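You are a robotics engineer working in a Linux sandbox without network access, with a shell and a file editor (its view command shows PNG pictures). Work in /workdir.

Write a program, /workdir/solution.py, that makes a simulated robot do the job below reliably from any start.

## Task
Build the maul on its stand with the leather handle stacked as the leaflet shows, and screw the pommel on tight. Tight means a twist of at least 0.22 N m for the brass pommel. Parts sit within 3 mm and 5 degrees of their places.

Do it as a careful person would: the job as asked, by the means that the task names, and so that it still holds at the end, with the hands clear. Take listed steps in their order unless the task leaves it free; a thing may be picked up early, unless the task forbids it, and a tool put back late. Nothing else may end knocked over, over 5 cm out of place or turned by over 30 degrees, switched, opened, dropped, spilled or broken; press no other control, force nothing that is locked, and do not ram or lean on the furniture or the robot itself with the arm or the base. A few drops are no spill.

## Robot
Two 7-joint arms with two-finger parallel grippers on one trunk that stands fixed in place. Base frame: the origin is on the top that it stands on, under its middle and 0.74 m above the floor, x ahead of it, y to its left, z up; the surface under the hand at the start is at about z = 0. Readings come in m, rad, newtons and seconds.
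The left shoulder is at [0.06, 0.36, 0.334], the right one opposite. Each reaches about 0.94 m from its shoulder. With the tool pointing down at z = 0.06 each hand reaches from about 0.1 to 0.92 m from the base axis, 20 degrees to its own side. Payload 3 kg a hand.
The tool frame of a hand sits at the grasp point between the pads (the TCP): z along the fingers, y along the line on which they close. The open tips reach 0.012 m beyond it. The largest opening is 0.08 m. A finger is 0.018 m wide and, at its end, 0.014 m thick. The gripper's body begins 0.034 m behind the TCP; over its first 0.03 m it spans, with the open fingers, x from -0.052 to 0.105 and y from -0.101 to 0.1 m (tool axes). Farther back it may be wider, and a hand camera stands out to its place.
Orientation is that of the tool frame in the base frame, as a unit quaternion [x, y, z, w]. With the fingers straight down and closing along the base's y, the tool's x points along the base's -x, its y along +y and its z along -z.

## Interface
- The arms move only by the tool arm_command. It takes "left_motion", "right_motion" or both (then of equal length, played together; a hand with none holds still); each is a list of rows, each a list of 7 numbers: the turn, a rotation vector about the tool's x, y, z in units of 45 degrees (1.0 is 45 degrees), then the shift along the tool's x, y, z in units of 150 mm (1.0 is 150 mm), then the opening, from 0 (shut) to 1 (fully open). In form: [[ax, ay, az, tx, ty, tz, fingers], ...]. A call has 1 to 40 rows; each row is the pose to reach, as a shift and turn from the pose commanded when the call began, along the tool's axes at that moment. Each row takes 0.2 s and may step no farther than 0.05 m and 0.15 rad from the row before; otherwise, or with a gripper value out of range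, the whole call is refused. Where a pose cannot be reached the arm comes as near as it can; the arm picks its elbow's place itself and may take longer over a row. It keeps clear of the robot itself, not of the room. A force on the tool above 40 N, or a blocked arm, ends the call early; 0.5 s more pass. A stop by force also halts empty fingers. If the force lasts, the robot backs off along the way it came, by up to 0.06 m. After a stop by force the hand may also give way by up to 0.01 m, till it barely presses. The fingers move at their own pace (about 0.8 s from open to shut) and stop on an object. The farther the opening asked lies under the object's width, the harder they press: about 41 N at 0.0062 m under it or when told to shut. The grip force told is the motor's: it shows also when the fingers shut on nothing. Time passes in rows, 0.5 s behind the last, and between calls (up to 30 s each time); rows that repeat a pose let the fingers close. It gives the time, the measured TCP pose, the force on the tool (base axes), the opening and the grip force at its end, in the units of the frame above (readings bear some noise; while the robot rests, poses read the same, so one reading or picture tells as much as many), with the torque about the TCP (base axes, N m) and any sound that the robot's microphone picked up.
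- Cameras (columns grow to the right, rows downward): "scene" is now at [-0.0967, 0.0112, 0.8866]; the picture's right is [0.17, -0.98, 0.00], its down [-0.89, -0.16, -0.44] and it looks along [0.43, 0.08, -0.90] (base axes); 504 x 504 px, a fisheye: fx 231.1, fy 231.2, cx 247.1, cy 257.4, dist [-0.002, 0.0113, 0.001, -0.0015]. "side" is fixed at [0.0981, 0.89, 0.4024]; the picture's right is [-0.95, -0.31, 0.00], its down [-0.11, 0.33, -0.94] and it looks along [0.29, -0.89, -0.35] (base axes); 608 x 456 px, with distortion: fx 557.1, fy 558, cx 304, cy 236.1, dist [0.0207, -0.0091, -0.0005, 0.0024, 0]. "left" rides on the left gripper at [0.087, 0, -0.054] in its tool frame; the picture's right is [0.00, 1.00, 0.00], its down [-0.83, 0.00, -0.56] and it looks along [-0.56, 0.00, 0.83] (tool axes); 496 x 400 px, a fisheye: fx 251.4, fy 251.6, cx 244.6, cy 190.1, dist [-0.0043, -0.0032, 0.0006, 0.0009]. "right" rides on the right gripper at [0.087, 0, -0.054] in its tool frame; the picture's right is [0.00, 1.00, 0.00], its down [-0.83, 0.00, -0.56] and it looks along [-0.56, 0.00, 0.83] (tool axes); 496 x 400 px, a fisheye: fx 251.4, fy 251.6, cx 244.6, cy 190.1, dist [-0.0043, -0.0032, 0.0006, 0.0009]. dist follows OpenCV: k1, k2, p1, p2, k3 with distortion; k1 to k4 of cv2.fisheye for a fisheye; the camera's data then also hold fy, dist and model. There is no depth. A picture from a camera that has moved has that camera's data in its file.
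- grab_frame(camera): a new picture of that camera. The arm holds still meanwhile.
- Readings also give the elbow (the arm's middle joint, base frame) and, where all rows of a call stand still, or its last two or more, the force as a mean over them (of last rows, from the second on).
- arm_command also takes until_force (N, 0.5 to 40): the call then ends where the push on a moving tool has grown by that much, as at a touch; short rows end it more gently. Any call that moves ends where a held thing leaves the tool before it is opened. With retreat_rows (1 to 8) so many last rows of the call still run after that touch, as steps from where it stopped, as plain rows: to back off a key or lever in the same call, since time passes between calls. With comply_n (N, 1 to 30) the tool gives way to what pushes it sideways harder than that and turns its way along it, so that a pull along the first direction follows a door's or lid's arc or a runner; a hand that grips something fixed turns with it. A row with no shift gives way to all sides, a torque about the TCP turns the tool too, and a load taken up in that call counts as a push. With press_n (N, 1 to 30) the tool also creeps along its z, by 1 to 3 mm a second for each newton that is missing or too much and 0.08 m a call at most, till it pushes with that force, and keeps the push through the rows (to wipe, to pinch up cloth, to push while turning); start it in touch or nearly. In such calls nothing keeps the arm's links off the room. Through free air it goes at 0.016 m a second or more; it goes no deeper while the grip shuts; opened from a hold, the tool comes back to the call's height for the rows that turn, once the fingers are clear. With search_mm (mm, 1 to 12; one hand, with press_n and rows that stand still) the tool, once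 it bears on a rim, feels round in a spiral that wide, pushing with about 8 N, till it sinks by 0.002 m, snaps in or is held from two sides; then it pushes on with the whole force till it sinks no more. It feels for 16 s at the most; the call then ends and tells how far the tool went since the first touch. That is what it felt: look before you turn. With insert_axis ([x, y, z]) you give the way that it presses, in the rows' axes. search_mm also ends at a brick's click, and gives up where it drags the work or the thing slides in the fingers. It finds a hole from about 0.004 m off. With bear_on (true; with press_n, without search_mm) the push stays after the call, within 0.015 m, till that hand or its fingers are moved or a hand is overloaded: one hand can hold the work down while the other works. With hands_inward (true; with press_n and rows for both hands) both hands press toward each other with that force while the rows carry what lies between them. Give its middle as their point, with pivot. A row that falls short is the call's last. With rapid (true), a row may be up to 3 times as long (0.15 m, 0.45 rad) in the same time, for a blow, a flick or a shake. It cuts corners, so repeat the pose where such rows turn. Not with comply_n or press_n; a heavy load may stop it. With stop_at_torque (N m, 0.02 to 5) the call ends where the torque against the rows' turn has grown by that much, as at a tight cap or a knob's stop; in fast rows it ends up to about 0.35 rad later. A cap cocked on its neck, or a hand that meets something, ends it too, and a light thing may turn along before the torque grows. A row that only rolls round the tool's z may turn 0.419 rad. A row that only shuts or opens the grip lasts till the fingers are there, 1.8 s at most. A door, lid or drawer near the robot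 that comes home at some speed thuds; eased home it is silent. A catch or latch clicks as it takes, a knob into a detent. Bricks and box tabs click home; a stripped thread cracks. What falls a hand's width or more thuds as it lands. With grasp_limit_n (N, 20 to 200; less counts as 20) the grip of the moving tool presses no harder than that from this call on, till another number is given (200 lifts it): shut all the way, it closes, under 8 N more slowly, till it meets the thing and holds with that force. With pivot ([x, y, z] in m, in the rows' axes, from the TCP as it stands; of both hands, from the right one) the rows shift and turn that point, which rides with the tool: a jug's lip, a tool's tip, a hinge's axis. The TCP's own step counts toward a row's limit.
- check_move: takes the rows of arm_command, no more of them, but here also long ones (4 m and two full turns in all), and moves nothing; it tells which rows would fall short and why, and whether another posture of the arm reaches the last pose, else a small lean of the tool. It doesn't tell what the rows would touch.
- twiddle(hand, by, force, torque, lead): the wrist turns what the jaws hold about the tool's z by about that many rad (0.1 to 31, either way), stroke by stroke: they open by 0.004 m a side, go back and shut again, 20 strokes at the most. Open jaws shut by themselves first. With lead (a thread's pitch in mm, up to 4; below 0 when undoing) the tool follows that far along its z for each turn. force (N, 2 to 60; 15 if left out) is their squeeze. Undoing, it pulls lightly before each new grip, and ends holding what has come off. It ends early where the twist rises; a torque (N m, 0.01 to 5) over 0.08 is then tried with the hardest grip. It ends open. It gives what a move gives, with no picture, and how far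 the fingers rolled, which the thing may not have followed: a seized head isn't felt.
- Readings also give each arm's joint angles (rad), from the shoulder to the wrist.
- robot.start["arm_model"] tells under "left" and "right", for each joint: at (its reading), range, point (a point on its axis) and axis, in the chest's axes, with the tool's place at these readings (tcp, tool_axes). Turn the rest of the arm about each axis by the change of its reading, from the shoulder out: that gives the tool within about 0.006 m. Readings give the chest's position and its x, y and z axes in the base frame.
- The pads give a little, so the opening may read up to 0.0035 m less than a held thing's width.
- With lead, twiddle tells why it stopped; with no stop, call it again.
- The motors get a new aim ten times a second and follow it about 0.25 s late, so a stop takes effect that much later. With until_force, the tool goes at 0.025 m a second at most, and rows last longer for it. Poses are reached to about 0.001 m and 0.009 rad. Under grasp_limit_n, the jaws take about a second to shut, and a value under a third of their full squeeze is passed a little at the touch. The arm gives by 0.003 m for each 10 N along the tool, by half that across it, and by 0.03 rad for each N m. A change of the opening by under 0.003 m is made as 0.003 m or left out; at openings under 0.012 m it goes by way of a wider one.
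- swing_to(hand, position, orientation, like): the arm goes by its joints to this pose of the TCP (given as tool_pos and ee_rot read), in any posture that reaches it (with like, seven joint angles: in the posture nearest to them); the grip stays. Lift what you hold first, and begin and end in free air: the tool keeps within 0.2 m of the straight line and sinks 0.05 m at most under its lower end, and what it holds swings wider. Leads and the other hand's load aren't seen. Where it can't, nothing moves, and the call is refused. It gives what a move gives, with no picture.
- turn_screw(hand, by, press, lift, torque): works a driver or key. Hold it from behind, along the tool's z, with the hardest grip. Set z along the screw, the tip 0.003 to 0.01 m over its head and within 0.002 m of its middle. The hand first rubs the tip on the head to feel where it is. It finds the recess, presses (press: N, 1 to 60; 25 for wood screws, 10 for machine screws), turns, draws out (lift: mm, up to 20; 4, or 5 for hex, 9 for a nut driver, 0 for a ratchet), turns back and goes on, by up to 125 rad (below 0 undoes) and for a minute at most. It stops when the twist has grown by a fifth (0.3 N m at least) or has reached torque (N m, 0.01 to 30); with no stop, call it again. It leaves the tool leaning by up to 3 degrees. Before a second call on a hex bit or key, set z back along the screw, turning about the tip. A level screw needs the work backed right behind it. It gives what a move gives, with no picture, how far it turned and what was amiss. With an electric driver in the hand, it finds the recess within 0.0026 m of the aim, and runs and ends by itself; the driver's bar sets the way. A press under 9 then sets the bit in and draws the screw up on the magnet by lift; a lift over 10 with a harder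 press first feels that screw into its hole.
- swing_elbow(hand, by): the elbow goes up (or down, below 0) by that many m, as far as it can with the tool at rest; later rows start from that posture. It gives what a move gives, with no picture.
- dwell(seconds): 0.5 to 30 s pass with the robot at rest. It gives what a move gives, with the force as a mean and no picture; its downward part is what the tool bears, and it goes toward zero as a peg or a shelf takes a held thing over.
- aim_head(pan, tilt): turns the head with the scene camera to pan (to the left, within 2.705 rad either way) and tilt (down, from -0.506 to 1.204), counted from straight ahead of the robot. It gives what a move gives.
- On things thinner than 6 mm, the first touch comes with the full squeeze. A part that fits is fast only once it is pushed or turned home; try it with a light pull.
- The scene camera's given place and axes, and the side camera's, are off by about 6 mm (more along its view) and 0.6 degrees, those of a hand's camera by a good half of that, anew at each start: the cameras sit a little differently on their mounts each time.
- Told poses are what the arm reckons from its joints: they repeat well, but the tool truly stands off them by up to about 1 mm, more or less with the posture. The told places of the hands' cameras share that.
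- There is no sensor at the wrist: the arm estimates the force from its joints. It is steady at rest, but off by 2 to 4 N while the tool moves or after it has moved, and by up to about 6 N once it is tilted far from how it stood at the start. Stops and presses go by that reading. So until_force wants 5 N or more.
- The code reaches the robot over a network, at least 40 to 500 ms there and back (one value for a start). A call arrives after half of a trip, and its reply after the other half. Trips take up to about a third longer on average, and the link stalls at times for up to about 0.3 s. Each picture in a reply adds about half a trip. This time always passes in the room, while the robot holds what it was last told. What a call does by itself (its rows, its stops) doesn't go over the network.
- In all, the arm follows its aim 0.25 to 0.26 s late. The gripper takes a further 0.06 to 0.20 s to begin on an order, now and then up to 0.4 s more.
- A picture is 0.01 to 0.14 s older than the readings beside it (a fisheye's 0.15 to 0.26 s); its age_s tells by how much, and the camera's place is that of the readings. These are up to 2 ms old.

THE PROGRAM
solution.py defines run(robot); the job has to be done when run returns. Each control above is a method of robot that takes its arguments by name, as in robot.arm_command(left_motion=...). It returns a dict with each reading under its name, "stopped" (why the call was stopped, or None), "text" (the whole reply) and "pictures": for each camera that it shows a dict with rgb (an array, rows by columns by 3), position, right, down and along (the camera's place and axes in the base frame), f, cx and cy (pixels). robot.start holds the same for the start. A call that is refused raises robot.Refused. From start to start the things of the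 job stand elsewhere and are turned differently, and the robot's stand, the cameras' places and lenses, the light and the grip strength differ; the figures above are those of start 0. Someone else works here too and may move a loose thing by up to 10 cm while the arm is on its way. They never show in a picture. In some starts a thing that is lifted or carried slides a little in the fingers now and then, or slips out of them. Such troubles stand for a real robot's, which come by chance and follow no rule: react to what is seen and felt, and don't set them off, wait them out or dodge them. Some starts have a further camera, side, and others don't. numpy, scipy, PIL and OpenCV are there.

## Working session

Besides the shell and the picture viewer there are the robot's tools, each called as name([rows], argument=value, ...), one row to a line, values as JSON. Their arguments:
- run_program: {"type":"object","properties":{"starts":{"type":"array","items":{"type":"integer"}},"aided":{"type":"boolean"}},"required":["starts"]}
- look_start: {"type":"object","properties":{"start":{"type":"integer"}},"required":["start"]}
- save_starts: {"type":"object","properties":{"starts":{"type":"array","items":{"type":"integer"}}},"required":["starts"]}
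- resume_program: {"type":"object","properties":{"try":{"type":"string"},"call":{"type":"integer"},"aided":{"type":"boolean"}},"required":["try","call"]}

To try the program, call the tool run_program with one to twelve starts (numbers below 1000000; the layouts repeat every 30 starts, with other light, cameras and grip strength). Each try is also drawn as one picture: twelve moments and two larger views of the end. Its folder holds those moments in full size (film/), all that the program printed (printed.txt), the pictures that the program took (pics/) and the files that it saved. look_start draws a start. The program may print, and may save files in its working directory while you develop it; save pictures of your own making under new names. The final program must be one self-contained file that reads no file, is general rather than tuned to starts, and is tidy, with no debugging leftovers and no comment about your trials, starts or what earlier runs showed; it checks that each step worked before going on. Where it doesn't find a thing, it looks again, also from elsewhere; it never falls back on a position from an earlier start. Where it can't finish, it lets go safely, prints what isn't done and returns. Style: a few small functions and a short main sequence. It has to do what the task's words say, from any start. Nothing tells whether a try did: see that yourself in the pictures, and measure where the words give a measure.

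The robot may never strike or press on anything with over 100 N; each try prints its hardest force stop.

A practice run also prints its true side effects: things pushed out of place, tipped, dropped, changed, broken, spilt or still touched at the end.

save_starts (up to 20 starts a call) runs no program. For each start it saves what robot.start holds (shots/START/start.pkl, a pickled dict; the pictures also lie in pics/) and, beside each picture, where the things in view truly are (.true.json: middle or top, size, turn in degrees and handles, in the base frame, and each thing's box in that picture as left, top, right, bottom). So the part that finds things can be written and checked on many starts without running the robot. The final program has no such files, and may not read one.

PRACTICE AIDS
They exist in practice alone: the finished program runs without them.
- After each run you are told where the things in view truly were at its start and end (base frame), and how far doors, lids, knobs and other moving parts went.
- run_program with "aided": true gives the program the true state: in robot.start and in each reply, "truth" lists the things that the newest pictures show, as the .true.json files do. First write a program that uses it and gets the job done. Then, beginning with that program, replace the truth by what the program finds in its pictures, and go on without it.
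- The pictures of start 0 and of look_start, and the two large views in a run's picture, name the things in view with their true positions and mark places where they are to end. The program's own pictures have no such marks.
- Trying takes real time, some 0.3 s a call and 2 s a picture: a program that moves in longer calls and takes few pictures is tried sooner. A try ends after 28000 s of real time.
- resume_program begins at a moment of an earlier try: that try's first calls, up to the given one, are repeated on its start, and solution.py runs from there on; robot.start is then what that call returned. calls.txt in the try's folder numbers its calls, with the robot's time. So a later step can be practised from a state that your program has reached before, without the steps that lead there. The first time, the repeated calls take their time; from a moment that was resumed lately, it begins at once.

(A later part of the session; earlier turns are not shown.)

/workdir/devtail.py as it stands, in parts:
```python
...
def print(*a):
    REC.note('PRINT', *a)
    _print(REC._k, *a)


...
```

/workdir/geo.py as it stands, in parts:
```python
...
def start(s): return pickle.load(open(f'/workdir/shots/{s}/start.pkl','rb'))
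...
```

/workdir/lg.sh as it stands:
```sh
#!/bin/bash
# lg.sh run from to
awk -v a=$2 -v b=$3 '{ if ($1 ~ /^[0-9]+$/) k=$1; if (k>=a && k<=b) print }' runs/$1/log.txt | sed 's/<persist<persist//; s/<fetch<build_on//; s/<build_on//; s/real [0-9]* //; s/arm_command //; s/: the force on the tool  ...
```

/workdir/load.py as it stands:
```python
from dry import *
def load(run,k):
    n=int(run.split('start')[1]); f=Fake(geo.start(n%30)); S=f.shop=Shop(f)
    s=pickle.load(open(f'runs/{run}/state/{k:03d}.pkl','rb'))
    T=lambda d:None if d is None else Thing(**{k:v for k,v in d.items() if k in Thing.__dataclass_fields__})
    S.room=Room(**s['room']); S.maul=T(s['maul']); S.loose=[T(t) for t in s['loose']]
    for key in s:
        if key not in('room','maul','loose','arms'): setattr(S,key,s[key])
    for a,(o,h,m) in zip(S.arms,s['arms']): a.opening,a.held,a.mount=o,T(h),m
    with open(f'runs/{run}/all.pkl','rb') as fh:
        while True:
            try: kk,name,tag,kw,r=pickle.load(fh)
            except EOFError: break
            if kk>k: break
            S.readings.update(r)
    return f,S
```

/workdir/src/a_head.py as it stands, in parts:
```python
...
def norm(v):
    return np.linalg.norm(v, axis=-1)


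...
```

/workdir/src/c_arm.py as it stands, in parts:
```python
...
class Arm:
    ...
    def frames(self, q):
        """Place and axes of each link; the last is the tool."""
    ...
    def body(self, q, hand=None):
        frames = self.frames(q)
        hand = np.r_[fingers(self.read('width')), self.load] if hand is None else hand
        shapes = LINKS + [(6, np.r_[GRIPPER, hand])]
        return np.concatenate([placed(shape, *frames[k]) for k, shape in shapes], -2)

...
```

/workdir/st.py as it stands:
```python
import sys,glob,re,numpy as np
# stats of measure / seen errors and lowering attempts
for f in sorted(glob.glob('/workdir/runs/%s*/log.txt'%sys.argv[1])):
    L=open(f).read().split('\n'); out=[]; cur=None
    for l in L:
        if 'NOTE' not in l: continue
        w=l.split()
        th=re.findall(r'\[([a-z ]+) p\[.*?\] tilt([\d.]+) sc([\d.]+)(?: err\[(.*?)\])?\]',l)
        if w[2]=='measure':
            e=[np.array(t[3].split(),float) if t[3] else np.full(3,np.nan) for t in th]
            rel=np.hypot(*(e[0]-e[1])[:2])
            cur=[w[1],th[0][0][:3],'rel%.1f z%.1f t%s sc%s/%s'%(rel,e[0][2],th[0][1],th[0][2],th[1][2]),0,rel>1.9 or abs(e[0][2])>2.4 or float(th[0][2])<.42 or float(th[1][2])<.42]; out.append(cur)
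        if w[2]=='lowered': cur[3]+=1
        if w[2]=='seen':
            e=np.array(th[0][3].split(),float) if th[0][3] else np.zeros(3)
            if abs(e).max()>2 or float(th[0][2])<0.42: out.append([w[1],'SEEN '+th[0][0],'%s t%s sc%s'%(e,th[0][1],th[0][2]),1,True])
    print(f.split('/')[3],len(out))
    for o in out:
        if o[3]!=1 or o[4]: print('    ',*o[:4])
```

run_program(starts=[42,45,50,52,55,57,58,59], aided=true)

```text
start 42: the program ran to its end; ended at 547 s after 366 calls; force stops 0; side effects: none; picture: runs/025_start42/film.png
truly, at the start (base frame, m): maul stand middle [0.3, 0.023, 0.013], turned -70.0 degrees; maul rod middle [0.352, 0.351, 0.113], turned -106.0 degrees; maul head middle [0.277, 0.504, 0.044], turned -67.0 degrees; brass bolster middle [0.389, 0.268, 0.015], turned -87.0 degrees; black leather disc middle [0.112, -0.229, 0.006], turned -122.0 degrees; turquoise leather spacer middle [0.257, 0.42, 0.02], turned -93.0 degrees; tan leather disc middle [0.422, -0.314, 0.015], turned -39.0 degrees; natural leather disc middle [0.249, 0.28, 0.015], turned -93.0 degrees; red leather spacer middle [0.26, -0.13, 0.02], turned -90.0 degrees; tan leather disc middle [0.416, 0.508, 0.015], turned -77.0 degrees; red leather spacer middle [0.33, -0.34, 0.02], turned -90.0 degrees; natural leather disc middle [0.384, -0.144, 0.015], turned -162.0 degrees; tan leather disc middle [0.181, -0.264, 0.006], turned -157.0 degrees; turquoise leather spacer middle [0.33, -0.27, 0.02], turned -90.0 degrees; black leather disc middle [0.433, 0.369, 0.015], turned 94.0 degrees; steel washer middle [0.26, -0.2, 0.019], turned -90.0 degrees
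truly, at the end (base frame, m): maul stand middle [0.3, 0.023, 0.013], turned -70.0 degrees; maul rod middle [0.3, 0.023, 0.122], turned -66.0 degrees; maul head middle [0.301, 0.023, 0.062], turned -91.0 degrees; brass bolster middle [0.301, 0.023, 0.102], turned -67.0 degrees; black leather disc middle [0.3, 0.022, 0.114], turned -166.0 degrees; turquoise leather spacer middle [0.3, 0.022, 0.197], turned -115.0 degrees; tan leather disc middle [0.301, 0.023, 0.131], turned -33.0 degrees; natural leather disc middle [0.301, 0.023, 0.177], turned -86.0 degrees; red leather spacer middle [0.3, 0.022, 0.151], turned -52.0 degrees; tan leather disc middle [0.301, 0.023, 0.189], turned -86.0 degrees; red leather spacer middle [0.3, 0.022, 0.168], turned -47.0 degrees; natural leather disc middle [0.3, 0.023, 0.143], turned 161.0 degrees; tan leather disc middle [0.3, 0.022, 0.16], turned 141.0 degrees; turquoise leather spacer middle [0.301, 0.023, 0.122], turned -46.0 degrees; black leather disc middle [0.3, 0.023, 0.206], turned 102.0 degrees; steel washer middle [0.3, 0.023, 0.213], turned -85.0 degrees
364 The maul is built and its pommel is tight.
calls 366 real 715 cpu 54

start 45: the program ran to its end; ended at 601 s after 366 calls; force stops 0; side effects: none; picture: runs/025_start45/film.png
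truly, at the start (base frame, m): maul stand middle [0.342, -0.069, 0.013], turned 18.0 degrees; maul rod middle [0.316, 0.383, 0.113], turned 155.0 degrees; maul head middle [0.419, 0.387, 0.044], turned 175.0 degrees; brass bolster middle [0.399, 0.175, 0.015], turned 100.0 degrees; black leather disc middle [0.244, -0.411, 0.015], turned 6.0 degrees; turquoise leather spacer middle [0.256, 0.326, 0.02], turned -90.0 degrees; tan leather disc middle [0.388, -0.476, 0.015], turned -171.0 degrees; natural leather disc middle [0.454, 0.246, 0.006], turned 161.0 degrees; red leather spacer middle [0.26, -0.23, 0.02], turned -90.0 degrees; tan leather disc middle [0.247, 0.428, 0.015], turned 30.0 degrees; red leather spacer middle [0.33, -0.44, 0.02], turned -90.0 degrees; natural leather disc middle [0.461, -0.35, 0.006], turned 147.0 degrees; tan leather disc middle [0.123, -0.214, 0.006], turned 141.0 degrees; turquoise leather spacer middle [0.33, -0.37, 0.02], turned -90.0 degrees; black leather disc middle [0.379, 0.247, 0.015], turned -163.0 degrees; steel washer middle [0.26, -0.3, 0.019], turned -90.0 degrees
truly, at the end (base frame, m): maul stand middle [0.342, -0.069, 0.013], turned 18.0 degrees; maul rod middle [0.342, -0.069, 0.122], turned 142.0 degrees; maul head middle [0.342, -0.069, 0.062], turned 163.0 degrees; brass bolster middle [0.342, -0.069, 0.102], turned 136.0 degrees; black leather disc middle [0.342, -0.069, 0.114], turned 76.0 degrees; turquoise leather spacer middle [0.342, -0.069, 0.122], turned -68.0 degrees; tan leather disc middle [0.342, -0.069, 0.16], turned -148.0 degrees; natural leather disc middle [0.342, -0.069, 0.143], turned 140.0 degrees; red leather spacer middle [0.342, -0.069, 0.151], turned -52.0 degrees; tan leather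 disc middle [0.342, -0.069, 0.189], turned 37.0 degrees; red leather spacer middle [0.342, -0.069, 0.168], turned -142.0 degrees; natural leather disc middle [0.342, -0.069, 0.177], turned -131.0 degrees; tan leather disc middle [0.342, -0.069, 0.131], turned 81.0 degrees; turquoise leather spacer middle [0.342, -0.069, 0.197], turned -112.0 degrees; black leather disc middle [0.342, -0.069, 0.206], turned 177.0 degrees; steel washer middle [0.342, -0.069, 0.213], turned -68.0 degrees
364 The maul is built and its pommel is tight.
calls 366 real 688 cpu 57

start 50: the program ran to its end; ended at 606 s after 354 calls; force stops 0; side effects: none; picture: runs/025_start50/film.png
truly, at the start (base frame, m): maul stand middle [0.306, 0.077, 0.013], turned -79.0 degrees; maul rod middle [0.356, 0.382, 0.113], turned 166.0 degrees; maul head middle [0.377, 0.527, 0.044], turned 1.0 degrees; brass bolster middle [0.442, 0.389, 0.012], turned -128.0 degrees; black leather disc middle [0.167, -0.152, 0.006], turned 84.0 degrees; turquoise leather spacer middle [0.256, 0.446, 0.02], turned -93.0 degrees; tan leather disc middle [0.274, -0.37, 0.015], turned -120.0 degrees; natural leather disc middle [0.443, 0.48, 0.013], turned -179.0 degrees; red leather spacer middle [0.26, -0.13, 0.02], turned -90.0 degrees; tan leather disc middle [0.409, 0.289, 0.015], turned 159.0 degrees; red leather spacer middle [0.33, -0.34, 0.02], turned -90.0 degrees; natural leather disc middle [0.382, -0.308, 0.015], turned -78.0 degrees; tan leather disc middle [0.113, -0.234, 0.006], turned 65.0 degrees; turquoise leather spacer middle [0.33, -0.27, 0.02], turned -90.0 degrees; black leather disc middle [0.265, 0.504, 0.015], turned 141.0 degrees; steel washer middle [0.26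, -0.2, 0.019], turned -90.0 degrees
truly, at the end (base frame, m): maul stand middle [0.306, 0.077, 0.013], turned -79.0 degrees; maul rod middle [0.306, 0.077, 0.122], turned 44.0 degrees; maul head middle [0.306, 0.078, 0.062], turned 0.0 degrees; brass bolster middle [0.306, 0.077, 0.102], turned -132.0 degrees; black leather disc middle [0.306, 0.077, 0.206], turned 39.0 degrees; turquoise leather spacer middle [0.306, 0.077, 0.122], turned -151.0 degrees; tan leather disc middle [0.306, 0.077, 0.189], turned -121.0 degrees; natural leather disc middle [0.306, 0.077, 0.143], turned 135.0 degrees; red leather spacer middle [0.306, 0.077, 0.151], turned -152.0 degrees; tan leather disc middle [0.306, 0.077, 0.16], turned 145.0 degrees; red leather spacer middle [0.306, 0.077, 0.168], turned -60.0 degrees; natural leather disc middle [0.306, 0.077, 0.177], turned -34.0 degrees; tan leather disc middle [0.306, 0.077, 0.131], turned 18.0 degrees; turquoise leather spacer middle [0.306, 0.077, 0.197], turned -68.0 degrees; black leather disc middle [0.306, 0.077, 0.114], turned 59.0 degrees; steel washer middle [0.306, 0.077, 0.213], turned -90.0 degrees
352 The maul is built and its pommel is tight.
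calls 354 real 716 cpu 53

start 52: the program ran to its end; ended at 616 s after 356 calls; force stops 0; side effects: none; picture: runs/025_start52/film.png
truly, at the start (base frame, m): maul stand middle [0.336, 0.099, 0.013], turned 91.0 degrees; maul rod middle [0.385, 0.484, 0.113], turned 137.0 degrees; maul head middle [0.435, 0.364, 0.044], turned -123.0 degrees; brass bolster middle [0.4, 0.283, 0.015], turned -14.0 degrees; black leather disc middle [0.133, -0.235, 0.006], turned 132.0 degrees; turquoise leather spacer middle [0.257, 0.423, 0.02], turned -88.0 degrees; tan leather disc middle [0.411, -0.154, 0.015], turned -174.0 degrees; natural leather disc middle [0.261, 0.283, 0.015], turned -88.0 degrees; red leather spacer middle [0.26, -0.13, 0.02], turned -90.0 degrees; tan leather disc middle [0.36, 0.372, 0.015], turned 20.0 degrees; red leather spacer middle [0.33, -0.34, 0.02], turned -90.0 degrees; natural leather disc middle [0.35, -0.093, 0.015], turned -173.0 degrees; tan leather disc middle [0.278, -0.291, 0.015], turned 80.0 degrees; turquoise leather spacer middle [0.33, -0.27, 0.02], turned -90.0 degrees; black leather disc middle [0.259, 0.353, 0.015], turned -88.0 degrees; steel washer middle [0.26, -0.2, 0.019], turned -90.0 degrees
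truly, at the end (base frame, m): maul stand middle [0.336, 0.099, 0.013], turned 91.0 degrees; maul rod middle [0.336, 0.099, 0.122], turned 94.0 degrees; maul head middle [0.337, 0.099, 0.062], turned -90.0 degrees; brass bolster middle [0.337, 0.099, 0.102], turned -54.0 degrees; black leather disc middle [0.336, 0.099, 0.206], turned 59.0 degrees; turquoise leather spacer middle [0.336, 0.099, 0.122], turned -87.0 degrees; tan leather disc middle [0.336, 0.099, 0.16], turned -96.0 degrees; natural leather disc middle [0.337, 0.099, 0.177], turned -116.0 degrees; red leather spacer middle [0.336, 0.099, 0.151], turned -163.0 degrees; tan leather disc middle [0.336, 0.099, 0.131], turned 51.0 degrees; red leather spacer middle [0.337, 0.099, 0.168], turned -70.0 degrees; natural leather disc middle [0.336, 0.099, 0.143], turned -136.0 degrees; tan leather disc middle [0.336, 0.099, 0.189], turned 85.0 degrees; turquoise leather spacer middle [0.336, 0.099, 0.197], turned -101.0 degrees; black leather disc middle [0.336, 0.099, 0.114], turned -98.0 degrees; steel washer middle [0.337, 0.099, 0.213], turned -123.0 degrees
354 The maul is built and its pommel is tight.
calls 356 real 701 cpu 55

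start 55: the program ran to its end; ended at 582 s after 364 calls; force stops 0; side effects: none; picture: runs/025_start55/film.png
truly, at the start (base frame, m): maul stand middle [0.363, 0.022, 0.013], turned 14.0 degrees; maul rod middle [0.357, 0.311, 0.113], turned 153.0 degrees; maul head middle [0.386, 0.519, 0.041], turned -2.0 degrees; brass bolster middle [0.442, 0.38, 0.014], turned -73.0 degrees; black leather disc middle [0.177, -0.119, 0.006], turned 62.0 degrees; turquoise leather spacer middle [0.258, 0.394, 0.02], turned -90.0 degrees; tan leather disc middle [0.383, -0.185, 0.015], turned -25.0 degrees; natural leather disc middle [0.258, 0.254, 0.015], turned -90.0 degrees; red leather spacer middle [0.26, -0.13, 0.02], turned -90.0 degrees; tan leather disc middle [0.283, 0.498, 0.015], turned -4.0 degrees; red leather spacer middle [0.33, -0.34, 0.02], turned -90.0 degrees; natural leather disc middle [0.438, -0.185, 0.015], turned 84.0 degrees; tan leather disc middle [0.098, -0.228, 0.006], turned 73.0 degrees; turquoise leather spacer middle [0.33, -0.27, 0.02], turned -90.0 degrees; black leather disc middle [0.212, 0.515, 0.011], turned 172.0 degrees; steel washer middle [0.26, -0.2, 0.019], turned -90.0 degrees
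truly, at the end (base frame, m): maul stand middle [0.363, 0.022, 0.013], turned 14.0 degrees; maul rod middle [0.363, 0.022, 0.122], turned 137.0 degrees; maul head middle [0.363, 0.022, 0.062], turned -15.0 degrees; brass bolster middle [0.363, 0.022, 0.102], turned -99.0 degrees; black leather disc middle [0.362, 0.022, 0.206], turned 34.0 degrees; turquoise leather spacer middle [0.362, 0.023, 0.122], turned -84.0 degrees; tan leather disc middle [0.362, 0.022, 0.131], turned 2.0 degrees; natural leather disc middle [0.362, 0.023, 0.177], turned -75.0 degrees; red leather spacer middle [0.362, 0.022, 0.151], turned -151.0 degrees; tan leather disc middle [0.362, 0.022, 0.189], turned -18.0 degrees; red leather spacer middle [0.362, 0.023, 0.168], turned -75.0 degrees; natural leather disc middle [0.362, 0.022, 0.143], turned 99.0 degrees; tan leather disc middle [0.362, 0.023, 0.16], turned 15.0 degrees; turquoise leather spacer middle [0.362, 0.022, 0.197], turned -75.0 degrees; black leather disc middle [0.362, 0.023, 0.114], turned 36.0 degrees; steel washer middle [0.362, 0.022, 0.213], turned -83.0 degrees
362 The maul is built and its pommel is tight.
calls 364 real 755 cpu 57

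start 57: the program ran to its end; ended at 742 s after 387 calls; force stops 0; side effects: none; picture: runs/025_start57/film.png
truly, at the start (base frame, m): maul stand middle [0.257, -0.024, 0.013], turned -31.0 degrees; maul rod middle [0.354, 0.391, 0.113], turned -123.0 degrees; maul head middle [0.398, 0.292, 0.041], turned 64.0 degrees; brass bolster middle [0.315, 0.199, 0.015], turned -6.0 degrees; black leather disc middle [0.033, -0.206, 0.006], turned 129.0 degrees; turquoise leather spacer middle [0.2, 0.36, 0.02], turned -87.0 degrees; tan leather disc middle [0.334, -0.419, 0.015], turned 2.0 degrees; natural leather disc middle [0.207, 0.22, 0.015], turned -87.0 degrees; red leather spacer middle [0.21, -0.18, 0.02], turned -90.0 degrees; tan leather disc middle [0.346, 0.465, 0.015], turned 37.0 degrees; red leather spacer middle [0.28, -0.39, 0.02], turned -90.0 degrees; natural leather disc middle [0.367, -0.177, 0.015], turned -81.0 degrees; tan leather disc middle [0.121, -0.22, 0.006], turned -29.0 degrees; turquoise leather spacer middle [0.28, -0.32, 0.02], turned -90.0 degrees; black leather disc middle [0.205, 0.444, 0.015], turned 37.0 degrees; steel washer middle [0.21, -0.25, 0.019], turned -90.0 degrees
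truly, at the end (base frame, m): maul stand middle [0.257, -0.024, 0.013], turned -31.0 degrees; maul rod middle [0.257, -0.024, 0.122], turned 152.0 degrees; maul head middle [0.256, -0.024, 0.062], turned 20.0 degrees; brass bolster middle [0.257, -0.025, 0.102], turned -48.0 degrees; black leather disc middle [0.257, -0.025, 0.114], turned 162.0 degrees; turquoise leather spacer middle [0.257, -0.025, 0.197], turned -76.0 degrees; tan leather disc middle [0.256, -0.025, 0.16], turned -24.0 degrees; natural leather disc middle [0.257, -0.025, 0.177], turned -48.0 degrees; red leather spacer middle [0.256, -0.025, 0.168], turned -67.0 degrees; tan leather disc middle [0.257, -0.025, 0.189], turned -31.0 degrees; red leather spacer middle [0.256, -0.024, 0.151], turned -37.0 degrees; natural leather disc middle [0.256, -0.025, 0.143], turned -75.0 degrees; tan leather disc middle [0.256, -0.025, 0.131], turned -53.0 degrees; turquoise leather spacer middle [0.257, -0.025, 0.122], turned -68.0 degrees; black leather disc middle [0.257, -0.025, 0.206], turned 28.0 degrees; steel washer middle [0.257, -0.025, 0.213], turned -113.0 degrees
91 the black disc is not where it was; trying again
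385 The maul is built and its pommel is tight.
calls 387 real 809 cpu 71

start 58: the program ran to its end; ended at 572 s after 308 calls; force stops 0; side effects: none; picture: runs/025_start58/film.png
truly, at the start (base frame, m): maul stand middle [0.345, -0.02, 0.013], turned -73.0 degrees; maul rod middle [0.381, 0.372, 0.113], turned -123.0 degrees; maul head middle [0.381, 0.233, 0.044], turned -2.0 degrees; brass bolster middle [0.365, 0.17, 0.015], turned -90.0 degrees; black leather disc middle [0.209, -0.354, 0.013], turned -102.0 degrees; turquoise leather spacer middle [0.26, 0.31, 0.02], turned -90.0 degrees; tan leather disc middle [0.38, -0.401, 0.015], turned 81.0 degrees; natural leather disc middle [0.454, 0.278, 0.011], turned 88.0 degrees; red leather spacer middle [0.26, -0.227, 0.02], turned -93.0 degrees; tan leather disc middle [0.265, 0.412, 0.015], turned 22.0 degrees; red leather spacer middle [0.321, -0.44, 0.02], turned -93.0 degrees; natural leather disc middle [0.332, -0.193, 0.015], turned 30.0 degrees; tan leather disc middle [0.158, -0.26, 0.006], turned 75.0 degrees; turquoise leather spacer middle [0.324, -0.37, 0.02], turned -93.0 degrees; black leather disc middle [0.26, 0.24, 0.015], turned -90.0 degrees; steel washer middle [0.257, -0.297, 0.019], turned -93.0 degrees
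truly, at the end (base frame, m): maul stand middle [0.345, -0.02, 0.013], turned -73.0 degrees; maul rod middle [0.344, -0.021, 0.122], turned -133.0 degrees; maul head middle [0.344, -0.02, 0.062], turned -15.0 degrees; brass bolster middle [0.344, -0.02, 0.103], turned -148.0 degrees; black leather disc middle [0.209, -0.354, 0.013], turned -102.0 degrees; turquoise leather spacer middle [0.344, -0.02, 0.197], turned -88.0 degrees; tan leather disc middle [0.344, -0.021, 0.131], turned 41.0 degrees; natural leather disc middle [0.344, -0.021, 0.176], turned 118.0 degrees; red leather spacer middle [0.344, -0.021, 0.151], turned -121.0 degrees; tan leather disc middle [0.344, -0.021, 0.159], turned 10.0 degrees; red leather spacer middle [0.344, -0.021, 0.168], turned -77.0 degrees; natural leather disc middle [0.344, -0.021, 0.143], turned 62.0 degrees; tan leather disc middle [0.344, -0.021, 0.188], turned 15.0 degrees; turquoise leather spacer middle [0.344, -0.02, 0.122], turned -92.0 degrees; black leather disc middle [0.344, -0.021, 0.114], turned -75.0 degrees; steel washer middle [0.257, -0.297, 0.019], turned -93.0 degrees
266 the right arm cannot get there; trying again
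279 the right arm cannot get there; trying again
293 the right arm cannot get there; trying again
307 the right arm cannot get there
307 giving up. Not done: black disc, washer, pommel, tightening the pommel
calls 308 real 508 cpu 63

start 59: the program ran to its end; ended at 592 s after 383 calls; force stops 0; side effects: pressed on wallx- with the arm or base; picture: runs/025_start59/film.png
truly, at the start (base frame, m): maul stand middle [0.335, 0.014, 0.013], turned -64.0 degrees; maul rod middle [0.346, 0.516, 0.113], turned 14.0 degrees; maul head middle [0.363, 0.352, 0.044], turned -91.0 degrees; brass bolster middle [0.442, 0.394, 0.013], turned -103.0 degrees; black leather disc middle [0.097, -0.143, 0.006], turned -80.0 degrees; turquoise leather spacer middle [0.259, 0.419, 0.02], turned -91.0 degrees; tan leather disc middle [0.432, -0.305, 0.015], turned 105.0 degrees; natural leather disc middle [0.417, 0.263, 0.015], turned 138.0 degrees; red leather spacer middle [0.26, -0.13, 0.02], turned -90.0 degrees; tan leather disc middle [0.428, 0.325, 0.015], turned -118.0 degrees; red leather spacer middle [0.33, -0.34, 0.02], turned -90.0 degrees; natural leather disc middle [0.383, -0.121, 0.015], turned 122.0 degrees; tan leather disc middle [0.146, -0.209, 0.006], turned 180.0 degrees; turquoise leather spacer middle [0.33, -0.27, 0.02], turned -90.0 degrees; black leather disc middle [0.445, 0.496, 0.013], turned 84.0 degrees; steel washer middle [0.26, -0.2, 0.019], turned -90.0 degrees
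truly, at the end (base frame, m): maul stand middle [0.335, 0.014, 0.013], turned -64.0 degrees; maul rod middle [0.335, 0.014, 0.122], turned 59.0 degrees; maul head middle [0.335, 0.014, 0.062], turned -137.0 degrees; brass bolster middle [0.335, 0.013, 0.102], turned 17.0 degrees; black leather disc middle [0.334, 0.014, 0.206], turned -111.0 degrees; turquoise leather spacer middle [0.335, 0.014, 0.122], turned -122.0 degrees; tan leather disc middle [0.335, 0.014, 0.131], turned 38.0 degrees; natural leather disc middle [0.335, 0.014, 0.143], turned 178.0 degrees; red leather spacer middle [0.335, 0.014, 0.151], turned -106.0 degrees; tan leather disc middle [0.334, 0.014, 0.16], turned -59.0 degrees; red leather spacer middle [0.334, 0.014, 0.168], turned -62.0 degrees; natural leather disc middle [0.334, 0.014, 0.177], turned 70.0 degrees; tan leather disc middle [0.334, 0.014, 0.189], turned 118.0 degrees; turquoise leather spacer middle [0.334, 0.014, 0.197], turned -62.0 degrees; black leather disc middle [0.335, 0.014, 0.114], turned 73.0 degrees; steel washer middle [0.334, 0.014, 0.213], turned -91.0 degrees
76 it found no way there; nothing moved
313 the right hand fell short; trying again
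380 The maul is built and its pommel is tight.
calls 382 real 726 cpu 58
```

```bash
cd /workdir; ./lg.sh 025_start59 74 80 420; ./lg.sh 025_start59 306 316 420; grep -h "OFF" runs/025_start59/log.txt | wc -l;  ./lg.sh 025_start57 86 92 300; python st.py 025
```

```text
74 t=131.1 left grip<pick [0.4459, 0.3935, 0.022] w 0.0414 F [2.6, 0.6, 0.5] q    
75 t=132.4 left move<lift_out<pick [0.4423, 0.3895, 0.0513] w 0.0414 F [2.6, 2.4, -3.9] q    
76 t=134.0 left move<lift_out<pick [0.4422, 0.3891, 0.1115] w 0.0414 F [0.6, 2.5, -3.1] q    
77 swing_to swing<take_up<present<put_on REFUSED it found no way there; nothing moved
PRINT it found no way there; nothing moved
77 t=136.7 swing_to left swing<take_up<present<put_on [0.5965, 0.5023, 0.2873] w 0.0414 F [2.5, 0.7, -4.7] q [-0.328, 0.052, 0.291, 2.264, 1.918, -0.218, 0.689]   
78 t=138.0 swing_to left swing<take_up<present<put_on [0.6582, 0.3657, 0.3983] w 0.0414 F [1.5, 1.7, -1.1] q [-0.255, -0.108, 0.354, 2.248, 1.639, 0.099, 0.576]   
79 t=141.0 swing_to left swing<take_up<present<put_on [0.5442, -0.0071, 0.4344] w 0.0414 F [1.6, 1.0, -0.5] q [0.415, -0.007, 0.148, 1.899, 0.396, 1.028, 0.162] ('OFF', [0.62, -0.01, -0.06, 1.9, 0.4, 1.03, 0.16])  
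80 t=142.8 swing_to left swing<take_up<present<put_on [0.3665, -0.0238, 0.254] w 0.0414 F [3.1, 0.9, -0.8] q [1.009, 0.229, -0.127, 1.936, 0.042, 1.494, 0.014]   
306 t=470.9 right grip [0.336, 0.0133, 0.2279] w 0.0532 F [0.2, -0.3, 0.2] q    
307 t=472.0 right move<reach [0.3358, 0.013, 0.2746] w 0.0532 F [-0.2, -0.4, 2.7] q    
308 PIC right look
   NOTE 308 top washer 1.0610325 12.935086 steel
STEP 308 build_on pommel
309 t=475.7 swing_to right swing<take_up<approach<pick [0.4219, -0.3605, 0.1003] w 0.0532 F [-1.5, 0.1, 0.2] q [-0.742, 0.023, 0.724, 2.779, 0.18, 0.447, -1.216]   
310 PIC right look<approach<pick
311 t=477.2 right move<reach<approach<pick [0.384, -0.4029, 0.07] w 0.0764 F [0.9, 0.7, -0.2] q    
312 PIC right look<approach<pick
   NOTE 312 seen pommel [pommel p[ 0.3843 -0.3926  0.0064] tilt17.5 sc0.59] [pommel p[ 0.3809 -0.3923  0.0048] tilt18.3 sc0.88] 0.565
313 t=479.0 right move<reach<pick [0.3846, -0.4042, 0.0577] w 0.0502 F [-1.6, -1.2, 0.6] q    the right forearm leant on something, up to 196 N | hardest press of base, trunk or arm so far: 174 N | stops so far: 1 | stopped in row 4 (right hand): the arm was blocked (forearm on something outside); the commanded pose is now the measured one
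PRINT the right hand fell short; trying again
314 t=481.8 right move<raise_hands<let_go [0.384, -0.404, 0.2845] w 0.0502 F [-2.1, 0.8, 0.6] q    the right forearm leant on something, up to 26 N | hardest press of base, trunk or arm so far: 174 N | stops so far: 1
315 t=485.0 swing_to right swing<raise_hands<let_go [0.4303, -0.3235, 0.4242] w 0.0502 F [0.5, -0.5, 1.3] q [-0.176, -0.4, 0.22, 2.196, 0.087, 1.639, 0.007]   hardest press of base, trunk or arm so far: 174 N | stops so far: 1
316 t=486.5 swing_to left swing<take_up<look_at<survey [0.4994, 0.4294, 0.3095] w 0.0532 F [-0.3, 1.5, -1.5] q [-0.579, -0.154, 0.375, 2.255, 0.141, 1.274, 0.25]   hardest press of base, trunk or arm so far: 174 N | stops so far: 1
7
86 t=183.2 swing_to left swing<take_up<approach<pick [0.4294, 0.324, 0.4242] w 0.0619 F [1.1, -0.5, -0.7] q [-0.168, -0.401, 0.211, 2.197, 0.087, 1.639, 0.009]   
87 t=186.5 swing_to right swing<take_up<approach<pick [0.1814, -0.2756, 0.0623] w 0.08 F [1.8, 4.7, -1.1] q [-0.674, 0.726, 1.138, 2.773, -0.785, 1.396, 0.815]   
88 t=188.1 swing_to right swing<take_up<approach<pick [0.1116, -0.1996, 0.0802] w 0.08 F [0.6, 4.7, -1.6] q [-0.696, 1.03, 1.297, 2.829, -0.831, 1.361, 0.949]   
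89 PIC right look<approach<pick
90 t=190.4 right move<reach<approach<pick [0.0607, -0.1791, 0.0503] w 0.073 F [1.3, 2.5, -1.0] q    
91 PIC right look<approach<pick
   NOTE 91 seen black disc [black disc p[ 0.0337 -0.2059 -0.0005] tilt0.1 sc0.35 err[-2.7 99.9  0.6]] [black disc p[ 0.0324 -0.2072 -0.0001] tilt0.0 sc0.91 err[ -1.4 101.2   0.2]] 0.047
PRINT the black disc is not where it was; trying again
92 t=194.3 right move<raise_hands<let_go [0.0612, -0.1792, 0.2845] w 0.073 F [1.5, 3.8, -1.4] q    
025_start42 17
     113 tur rel2.3 z1.5 t0.4 sc0.55/0.62 1
     165 red rel2.0 z1.1 t0.5 sc0.58/0.53 1
     184 tan rel2.1 z1.4 t3.7 sc0.55/0.57 1
     201 red rel2.2 z1.5 t0.5 sc0.57/0.63 1
     301 SEEN pommel [-0.2  0.6  1.9] t0.2 sc0.40 1
     308 pom relnan znan t2.3 sc0.50/0.54 7
025_start45 16
025_start50 18
     70 SEEN bolster [-0.   0.9 -2.9] t18.3 sc0.59 1
     141 SEEN natural disc [-0.3  1.2 -2.7] t31.0 sc0.61 1
     148 nat rel0.8 z-2.5 t1.5 sc0.56/0.52 1
     203 red rel2.0 z0.7 t0.3 sc0.57/0.64 1
025_start52 16
     77 bol rel2.0 z-1.4 t1.0 sc0.62/0.60 1
     95 bla rel2.2 z0.2 t0.3 sc0.59/0.59 1
     257 tur rel1.3 z2.5 t0.8 sc0.50/0.62 1
025_start55 17
     70 SEEN bolster [ 0.8  0.9 -2.3] t24.7 sc0.48 1
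     245 tan rel2.6 z0.0 t1.2 sc0.51/0.56 1
     282 bla rel1.9 z1.4 t1.1 sc0.60/0.72 1
     319 pom relnan znan t4.2 sc0.49/0.55 2
025_start57 17
     91 SEEN black disc [-2.7 99.9  0.6] t0.1 sc0.35 1
     121 bla rel2.1 z-1.1 t4.2 sc0.59/0.72 1
     309 bla rel2.0 z-0.4 t4.6 sc0.52/0.53 1
025_start58 13
     60 hea rel2.4 z0.0 t0.7 sc0.66/0.68 1
     97 bla rel2.9 z1.3 t4.8 sc0.53/0.62 1
     241 tan rel2.0 z1.2 t3.8 sc0.51/0.53 1
025_start59 16
     81 bol rel0.8 z-2.6 t1.8 sc0.56/0.64 1
     100 bla rel2.0 z-0.0 t0.1 sc0.60/0.60 1
     119 tur rel3.3 z0.7 t0.1 sc0.50/0.60 1
     155 nat rel3.1 z0.4 t0.3 sc0.63/0.60 1
     174 red rel2.2 z0.3 t0.8 sc0.62/0.52 1
```

View /workdir/runs/025_start59/film.png

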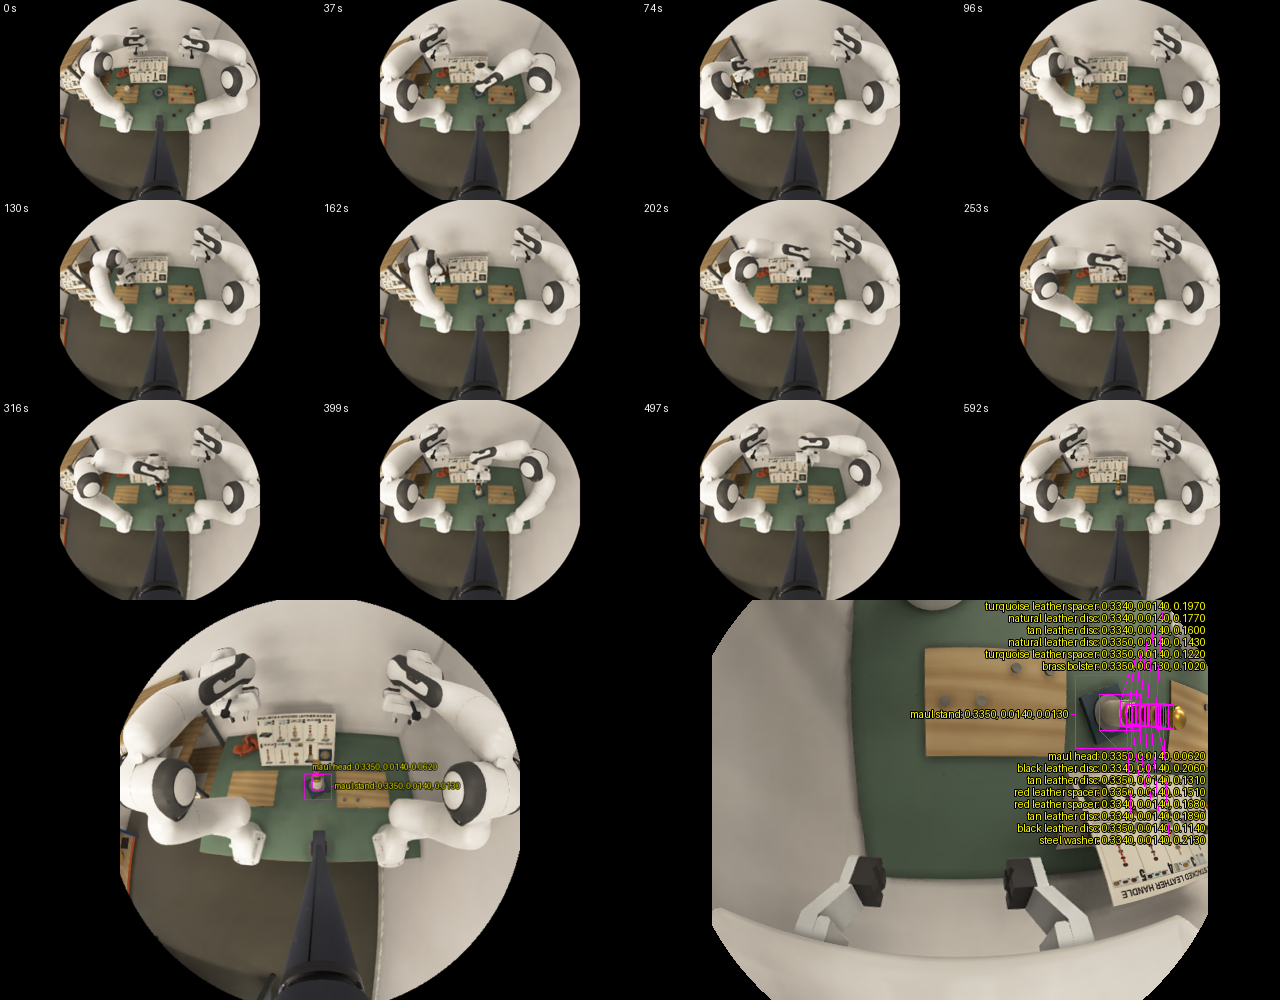

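```bash
cd /workdir && cat > q1.py <<'EOF'
from load import *
def allcalls(run):
    fh=open(f'runs/{run}/all.pkl','rb'); L=[]
    while True:
        try: L.append(pickle.load(fh))
        except EOFError: return L
if __name__=='__main__':
  f,S=load('025_start59',308); print(S.room); arm=S.right
  for k,name,tag,kw,r in allcalls('025_start59'):
    if 309<=k<=314 and name!='grab_frame':
        q=np.array(r['right_joint angles']); b=arm.body(q); g=b[:,1]-b[:,3]-S.room.right
        print(k,q,r['right_elbow'],'gap %.3f ball %d'%(g.min(),g.argmin()),b[g.argmin()].round(3),np.degrees(np.arccos(-arm.frames(q)[-1][1][2,2])).round())
        print((g*1e3).round().astype(int)[:28])
EOF
python q1.py; python - <<'EOF'
import json,glob
print(json.load(open(sorted(glob.glob('/workdir/shots/29/pics/*scene*.true.json'))[0])).keys())
EOF
```

```text
Room(far=np.float64(0.752), right=np.float64(-0.5419999999999996), left=np.float64(0.6500000000000015), leaflet=array([0.476, 0.126, 0.   ]), leaflet_yaw=np.float64(0.0))
309 [-0.742  0.023  0.724  2.779  0.18   0.447 -1.216] [0.148, -0.3661, 0.648] gap 0.060 ball 6 [ 0.147 -0.422  0.648  0.06 ] 8.0
[ 68 120 171 116 114 113  60 170 114 115 115 199 201 203 205 122 151 108 112 115 119 103 122 141 160 179 113 123]
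311 [-0.897  0.086  0.726  2.871  0.063  0.316 -1.267] [0.1579, -0.3949, 0.6438] gap 0.033 ball 6 [ 0.149 -0.449  0.64   0.06 ] 8.0
[ 76 120 163 111 106 101  33 141  73  74  75 159 162 165 167  84 114  67  70  74  78  61  80  99 118 137  72  82]
313 [-1.091  0.187  0.89   2.882  0.38   0.206 -1.63 ] [0.168, -0.4279, 0.6352] gap 0.001 ball 6 [ 0.156 -0.481  0.627  0.06 ] 13.0
[ 87 120 152 104  90  77   1 107  43  49  54 133 140 147 154  83 107  33  42  51  59  51  69  88 106 124  64  75]
314 [-1.004 -0.799  0.716  2.731  0.721  1.288 -1.82 ] [0.0071, -0.1769, 0.5988] gap 0.032 ball 35 [ 0.341 -0.49   0.323  0.02 ] 13.0
[ 82 120 157 165 214 262 262 349 277 247 218 244 216 187 159  96 117  34  43  51  60  51  70  88 106 125  65  75]
dict_keys(['time_s', 'things'])
```

```bash
cd /workdir && cat > q2.py <<'EOF'
from q1 import *
def jac(arm,q):
    fr=arm.frames(q); tcp=fr[-1][0]; J=[]
    for k,(p,R) in enumerate(fr):
        ax=R[:,1 if k%2 else 2]*arm.sign[k]
        J.append(np.r_[np.cross(ax,tcp-p),ax])
    return np.array(J).T
def predict(arm,q,p,R,n=12,W=np.ones(7)):
    p0,R0=arm.frames(q)[-1]; spin=Rotation.from_matrix(R@R0.T).as_rotvec()
    for t in [*np.arange(1,n+1)/n,1,1]:
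        pc,Rc=arm.frames(q)[-1]
        e=np.r_[p0+t*(p-p0)-pc,Rotation.from_matrix(Rotation.from_rotvec(t*spin).as_matrix()@R0@Rc.T).as_rotvec()]
        q=q+W*(np.linalg.pinv(jac(arm,q)*W,1e-4)@e)
    return q
def moves(pref):
    out=[]
    for run in sorted(os.path.basename(r) for p in pref for r in glob.glob('runs/%s*'%p)):
        last={s:np.array(geo.start(num(run)%30)[s+'_joint angles']) for s in('left','right')}
        for k,name,tag,kw,r in allcalls(run):
            if name=='arm_command':
                s='left' if 'left_motion' in kw else 'right'; q1=np.array(r[s+'_joint angles'])
                if abs(q1-last[s]).max()>0.03 and 'roll' not in tag: out.append((run,k,tag,s,last[s],q1,len(kw[s+'_motion'])))
            for s in last:
                if s+'_joint angles' in r: last[s]=np.array(r[s+'_joint angles'])
    return out
if __name__=='__main__':
    f,S=load('025_start59',308); M=moves(['025']); print(len(M)); res=[]
    for run,k,tag,s,q0,q1,n in M:
        arm=getattr(S,s); p,R=arm.frames(q1)[-1]; qp=predict(arm,q0,p,R)
        e=norm(arm.frames(qp)[3][0]-arm.frames(q1)[3][0]); mv=norm(arm.frames(q0)[3][0]-arm.frames(q1)[3][0])
        res.append((e,mv,run[9:],k,tag[:30],q0,q1,qp,n))
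    E=np.array([r[0] for r in res]); print(np.percentile(E,[50,75,90,97,99,100]))
    for r in sorted(res,key=lambda r:-r[0])[:40:2]: print('%.3f %.3f'%r[:2],*r[2:5],r[8],'\n    ',r[5].round(2),r[6].round(2),r[7].round(2))
    print([r for r in res if r[2]=='59' and r[3] in(311,313)])
EOF
python q2.py
```

```text
1036
[0.0001 0.0002 0.0004 0.0036 0.0047 0.0134]
0.013 0.300 59 314 move<raise_hands<let_go<persis 11 
     [-1.09  0.19  0.89  2.88  0.38  0.21 -1.63] [-1.   -0.8   0.72  2.73  0.72  1.29 -1.82] [-1.05 -0.83  0.75  2.73  0.75  1.31 -1.84]
0.007 0.038 59 238 move<reach<approach<pick<fetch 4 
     [ 0.64  0.16  0.25  2.72 -0.16  1.1  -0.01] [ 0.64  0.28  0.38  2.71 -0.12  1.02  0.12] [ 0.71  0.28  0.32  2.71 -0.09  1.02  0.1 ]
0.006 0.037 42 309 move<reach<put_on<build_on<per 3 
     [ 0.9  -0.15  0.05  2.46  0.01  0.83 -0.01] [ 0.97 -0.27 -0.02  2.58  0.01  0.86 -0.01] [ 0.9  -0.27  0.05  2.58  0.03  0.86 -0.03]
0.006 0.028 57 174 move<reach<pick<fetch<build_on 8 
     [ 0.62  0.22 -0.06  2.64 -0.1   0.54 -0.13] [ 0.56  0.31 -0.02  2.65 -0.13  0.45 -0.11] [ 0.62  0.31 -0.06  2.65 -0.1   0.45 -0.14]
0.005 0.045 45 71 move<reach<approach<pick<fetch 4 
     [ 0.24  0.09  0.16  2.63 -0.18  0.68 -0.23] [ 0.38  0.22  0.13  2.55 -0.18  0.63 -0.11] [ 0.31  0.23  0.2   2.55 -0.2   0.63 -0.09]
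0.005 0.066 52 52 move<reach<approach<pick<fetch 4 
     [-0.11  0.04  0.12  2.53  0.    1.09  0.01] [-0.05  0.24  0.04  2.35 -0.01  1.07  0.  ] [-0.11  0.24  0.1   2.35 -0.03  1.07  0.02]
0.005 0.032 52 308 move<reach<pick<fetch<build_on 7 
     [ 0.86  0.2  -0.33  2.72  0.13  0.5  -0.11] [ 0.88  0.29 -0.31  2.72  0.24  0.41 -0.19] [ 0.83  0.29 -0.27  2.72  0.21  0.41 -0.17]
0.004 0.013 55 166 move<reach<pick<fetch<build_on 2 
     [ 0.85  0.2   0.1   2.6  -0.26  0.85 -0.13] [ 0.9   0.24  0.04  2.62 -0.26  0.8  -0.12] [ 0.85  0.24  0.09  2.62 -0.28  0.8  -0.11]
0.004 0.021 42 71 move<reach<pick<fetch<build_on 2 
     [ 0.62  0.15 -0.33  2.68  0.09  0.58 -0.05] [ 0.67  0.21 -0.36  2.69  0.16  0.52 -0.1 ] [ 0.61  0.21 -0.31  2.69  0.14  0.52 -0.09]
0.004 0.024 45 130 move<reach<pick<fetch<build_on 8 
     [ 0.74  0.28  0.32  2.78 -0.07  0.92  0.11] [ 0.72  0.35  0.32  2.83 -0.13  0.82  0.15] [ 0.76  0.35  0.29  2.83 -0.11  0.82  0.14]
0.004 0.040 50 61 move<reach<put_on<build_on<per 4 
     [ 0.38 -0.17  0.19  2.32  0.39  1.4   0.61] [ 0.47 -0.29  0.19  2.44  0.44  1.38  0.66] [ 0.42 -0.29  0.23  2.44  0.45  1.38  0.65]
0.004 0.035 57 156 move<lift_out<pick<fetch<build 5 
     [-0.26  1.22  1.19  2.7  -1.16  1.7   0.74] [-0.37  1.19  1.4   2.75 -1.    1.79  0.72] [-0.37  1.18  1.4   2.75 -1.    1.78  0.72]
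0.004 0.045 59 165 move<reach<approach<pick<fetch 4 
     [ 1.07  0.11 -0.41  2.62  0.13  0.94  0.02] [ 1.18  0.22 -0.37  2.59  0.28  0.87  0.03] [ 1.13  0.22 -0.32  2.59  0.27  0.87  0.04]
0.004 0.048 50 302 move<reach<approach<pick<fetch 4 
     [ 0.63  0.06 -0.2   2.68  0.2   0.66  0.25] [ 0.75  0.19 -0.18  2.62  0.32  0.59  0.29] [ 0.69  0.19 -0.12  2.62  0.3   0.58  0.31]
0.004 0.057 50 82 move<reach<build_on<persist<pe 5 
     [ 0.25 -0.36  0.66  2.77  0.35  0.7   0.54] [ 0.26 -0.55  0.6   2.68  0.37  0.97  0.51] [ 0.28 -0.54  0.58  2.68  0.36  0.96  0.52]
0.004 0.046 59 129 move<reach<approach<pick<fetch 4 
     [-0.1   0.06  0.11  2.66 -0.    0.68  0.01] [0.02 0.2  0.11 2.59 0.02 0.61 0.11] [-0.04  0.2   0.16  2.59 -0.    0.61  0.12]
0.004 0.044 42 241 move<reach<build_on<persist<pe 4 
     [ 0.68 -0.12  0.21  2.56  0.3   0.86  0.76] [ 0.72 -0.25  0.16  2.48  0.27  1.08  0.8 ] [ 0.67 -0.25  0.2   2.48  0.28  1.08  0.79]
0.003 0.042 42 306 move<lift_out<pick<fetch<build 5 
     [ 0.96  0.64  0.19  1.95 -0.21  0.56 -0.02] [ 0.96  0.51  0.2   1.97 -0.15  0.66 -0.05] [ 0.94  0.51  0.22  1.97 -0.17  0.66 -0.04]
0.002 0.013 57 155 move<lift_out<pick<fetch<build 3 
     [-0.29  1.22  1.11  2.74 -1.25  1.67  0.74] [-0.26  1.22  1.19  2.7  -1.16  1.7   0.74] [-0.27  1.22  1.19  2.7  -1.16  1.7   0.74]
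0.001 0.008 57 152 move<reach<pick<fetch<build_on 2 
     [-0.25  1.23  1.24  2.68 -1.12  1.72  0.74] [-0.27  1.22  1.19  2.7  -1.16  1.7   0.73] [-0.27  1.22  1.19  2.7  -1.17  1.71  0.73]
[(np.float64(0.0037488471519619452), np.float64(0.03086717123144948), '59', 311, 'move<reach<approach<pick<fetch', array([-0.742,  0.023,  0.724,  2.779,  0.18 ,  0.447, -1.216]), array([-0.897,  0.086,  0.726,  2.871,  0.063,  0.316, -1.267]), array([-0.8059,  0.08  ,  0.6438,  2.8706,  0.095 ,  0.3168, -1.2893]), 4), (np.float64(0.0007853314446454937), np.float64(0.035141691266284344), '59', 313, 'move<reach<pick<fetch<build_on', array([-0.897,  0.086,  0.726,  2.871,  0.063,  0.316, -1.267]), array([-1.091,  0.187,  0.89 ,  2.882,  0.38 ,  0.206, -1.63 ]), array([-1.0983,  0.1884,  0.8951,  2.8825,  0.372 ,  0.2052, -1.6244]), 4)]
```

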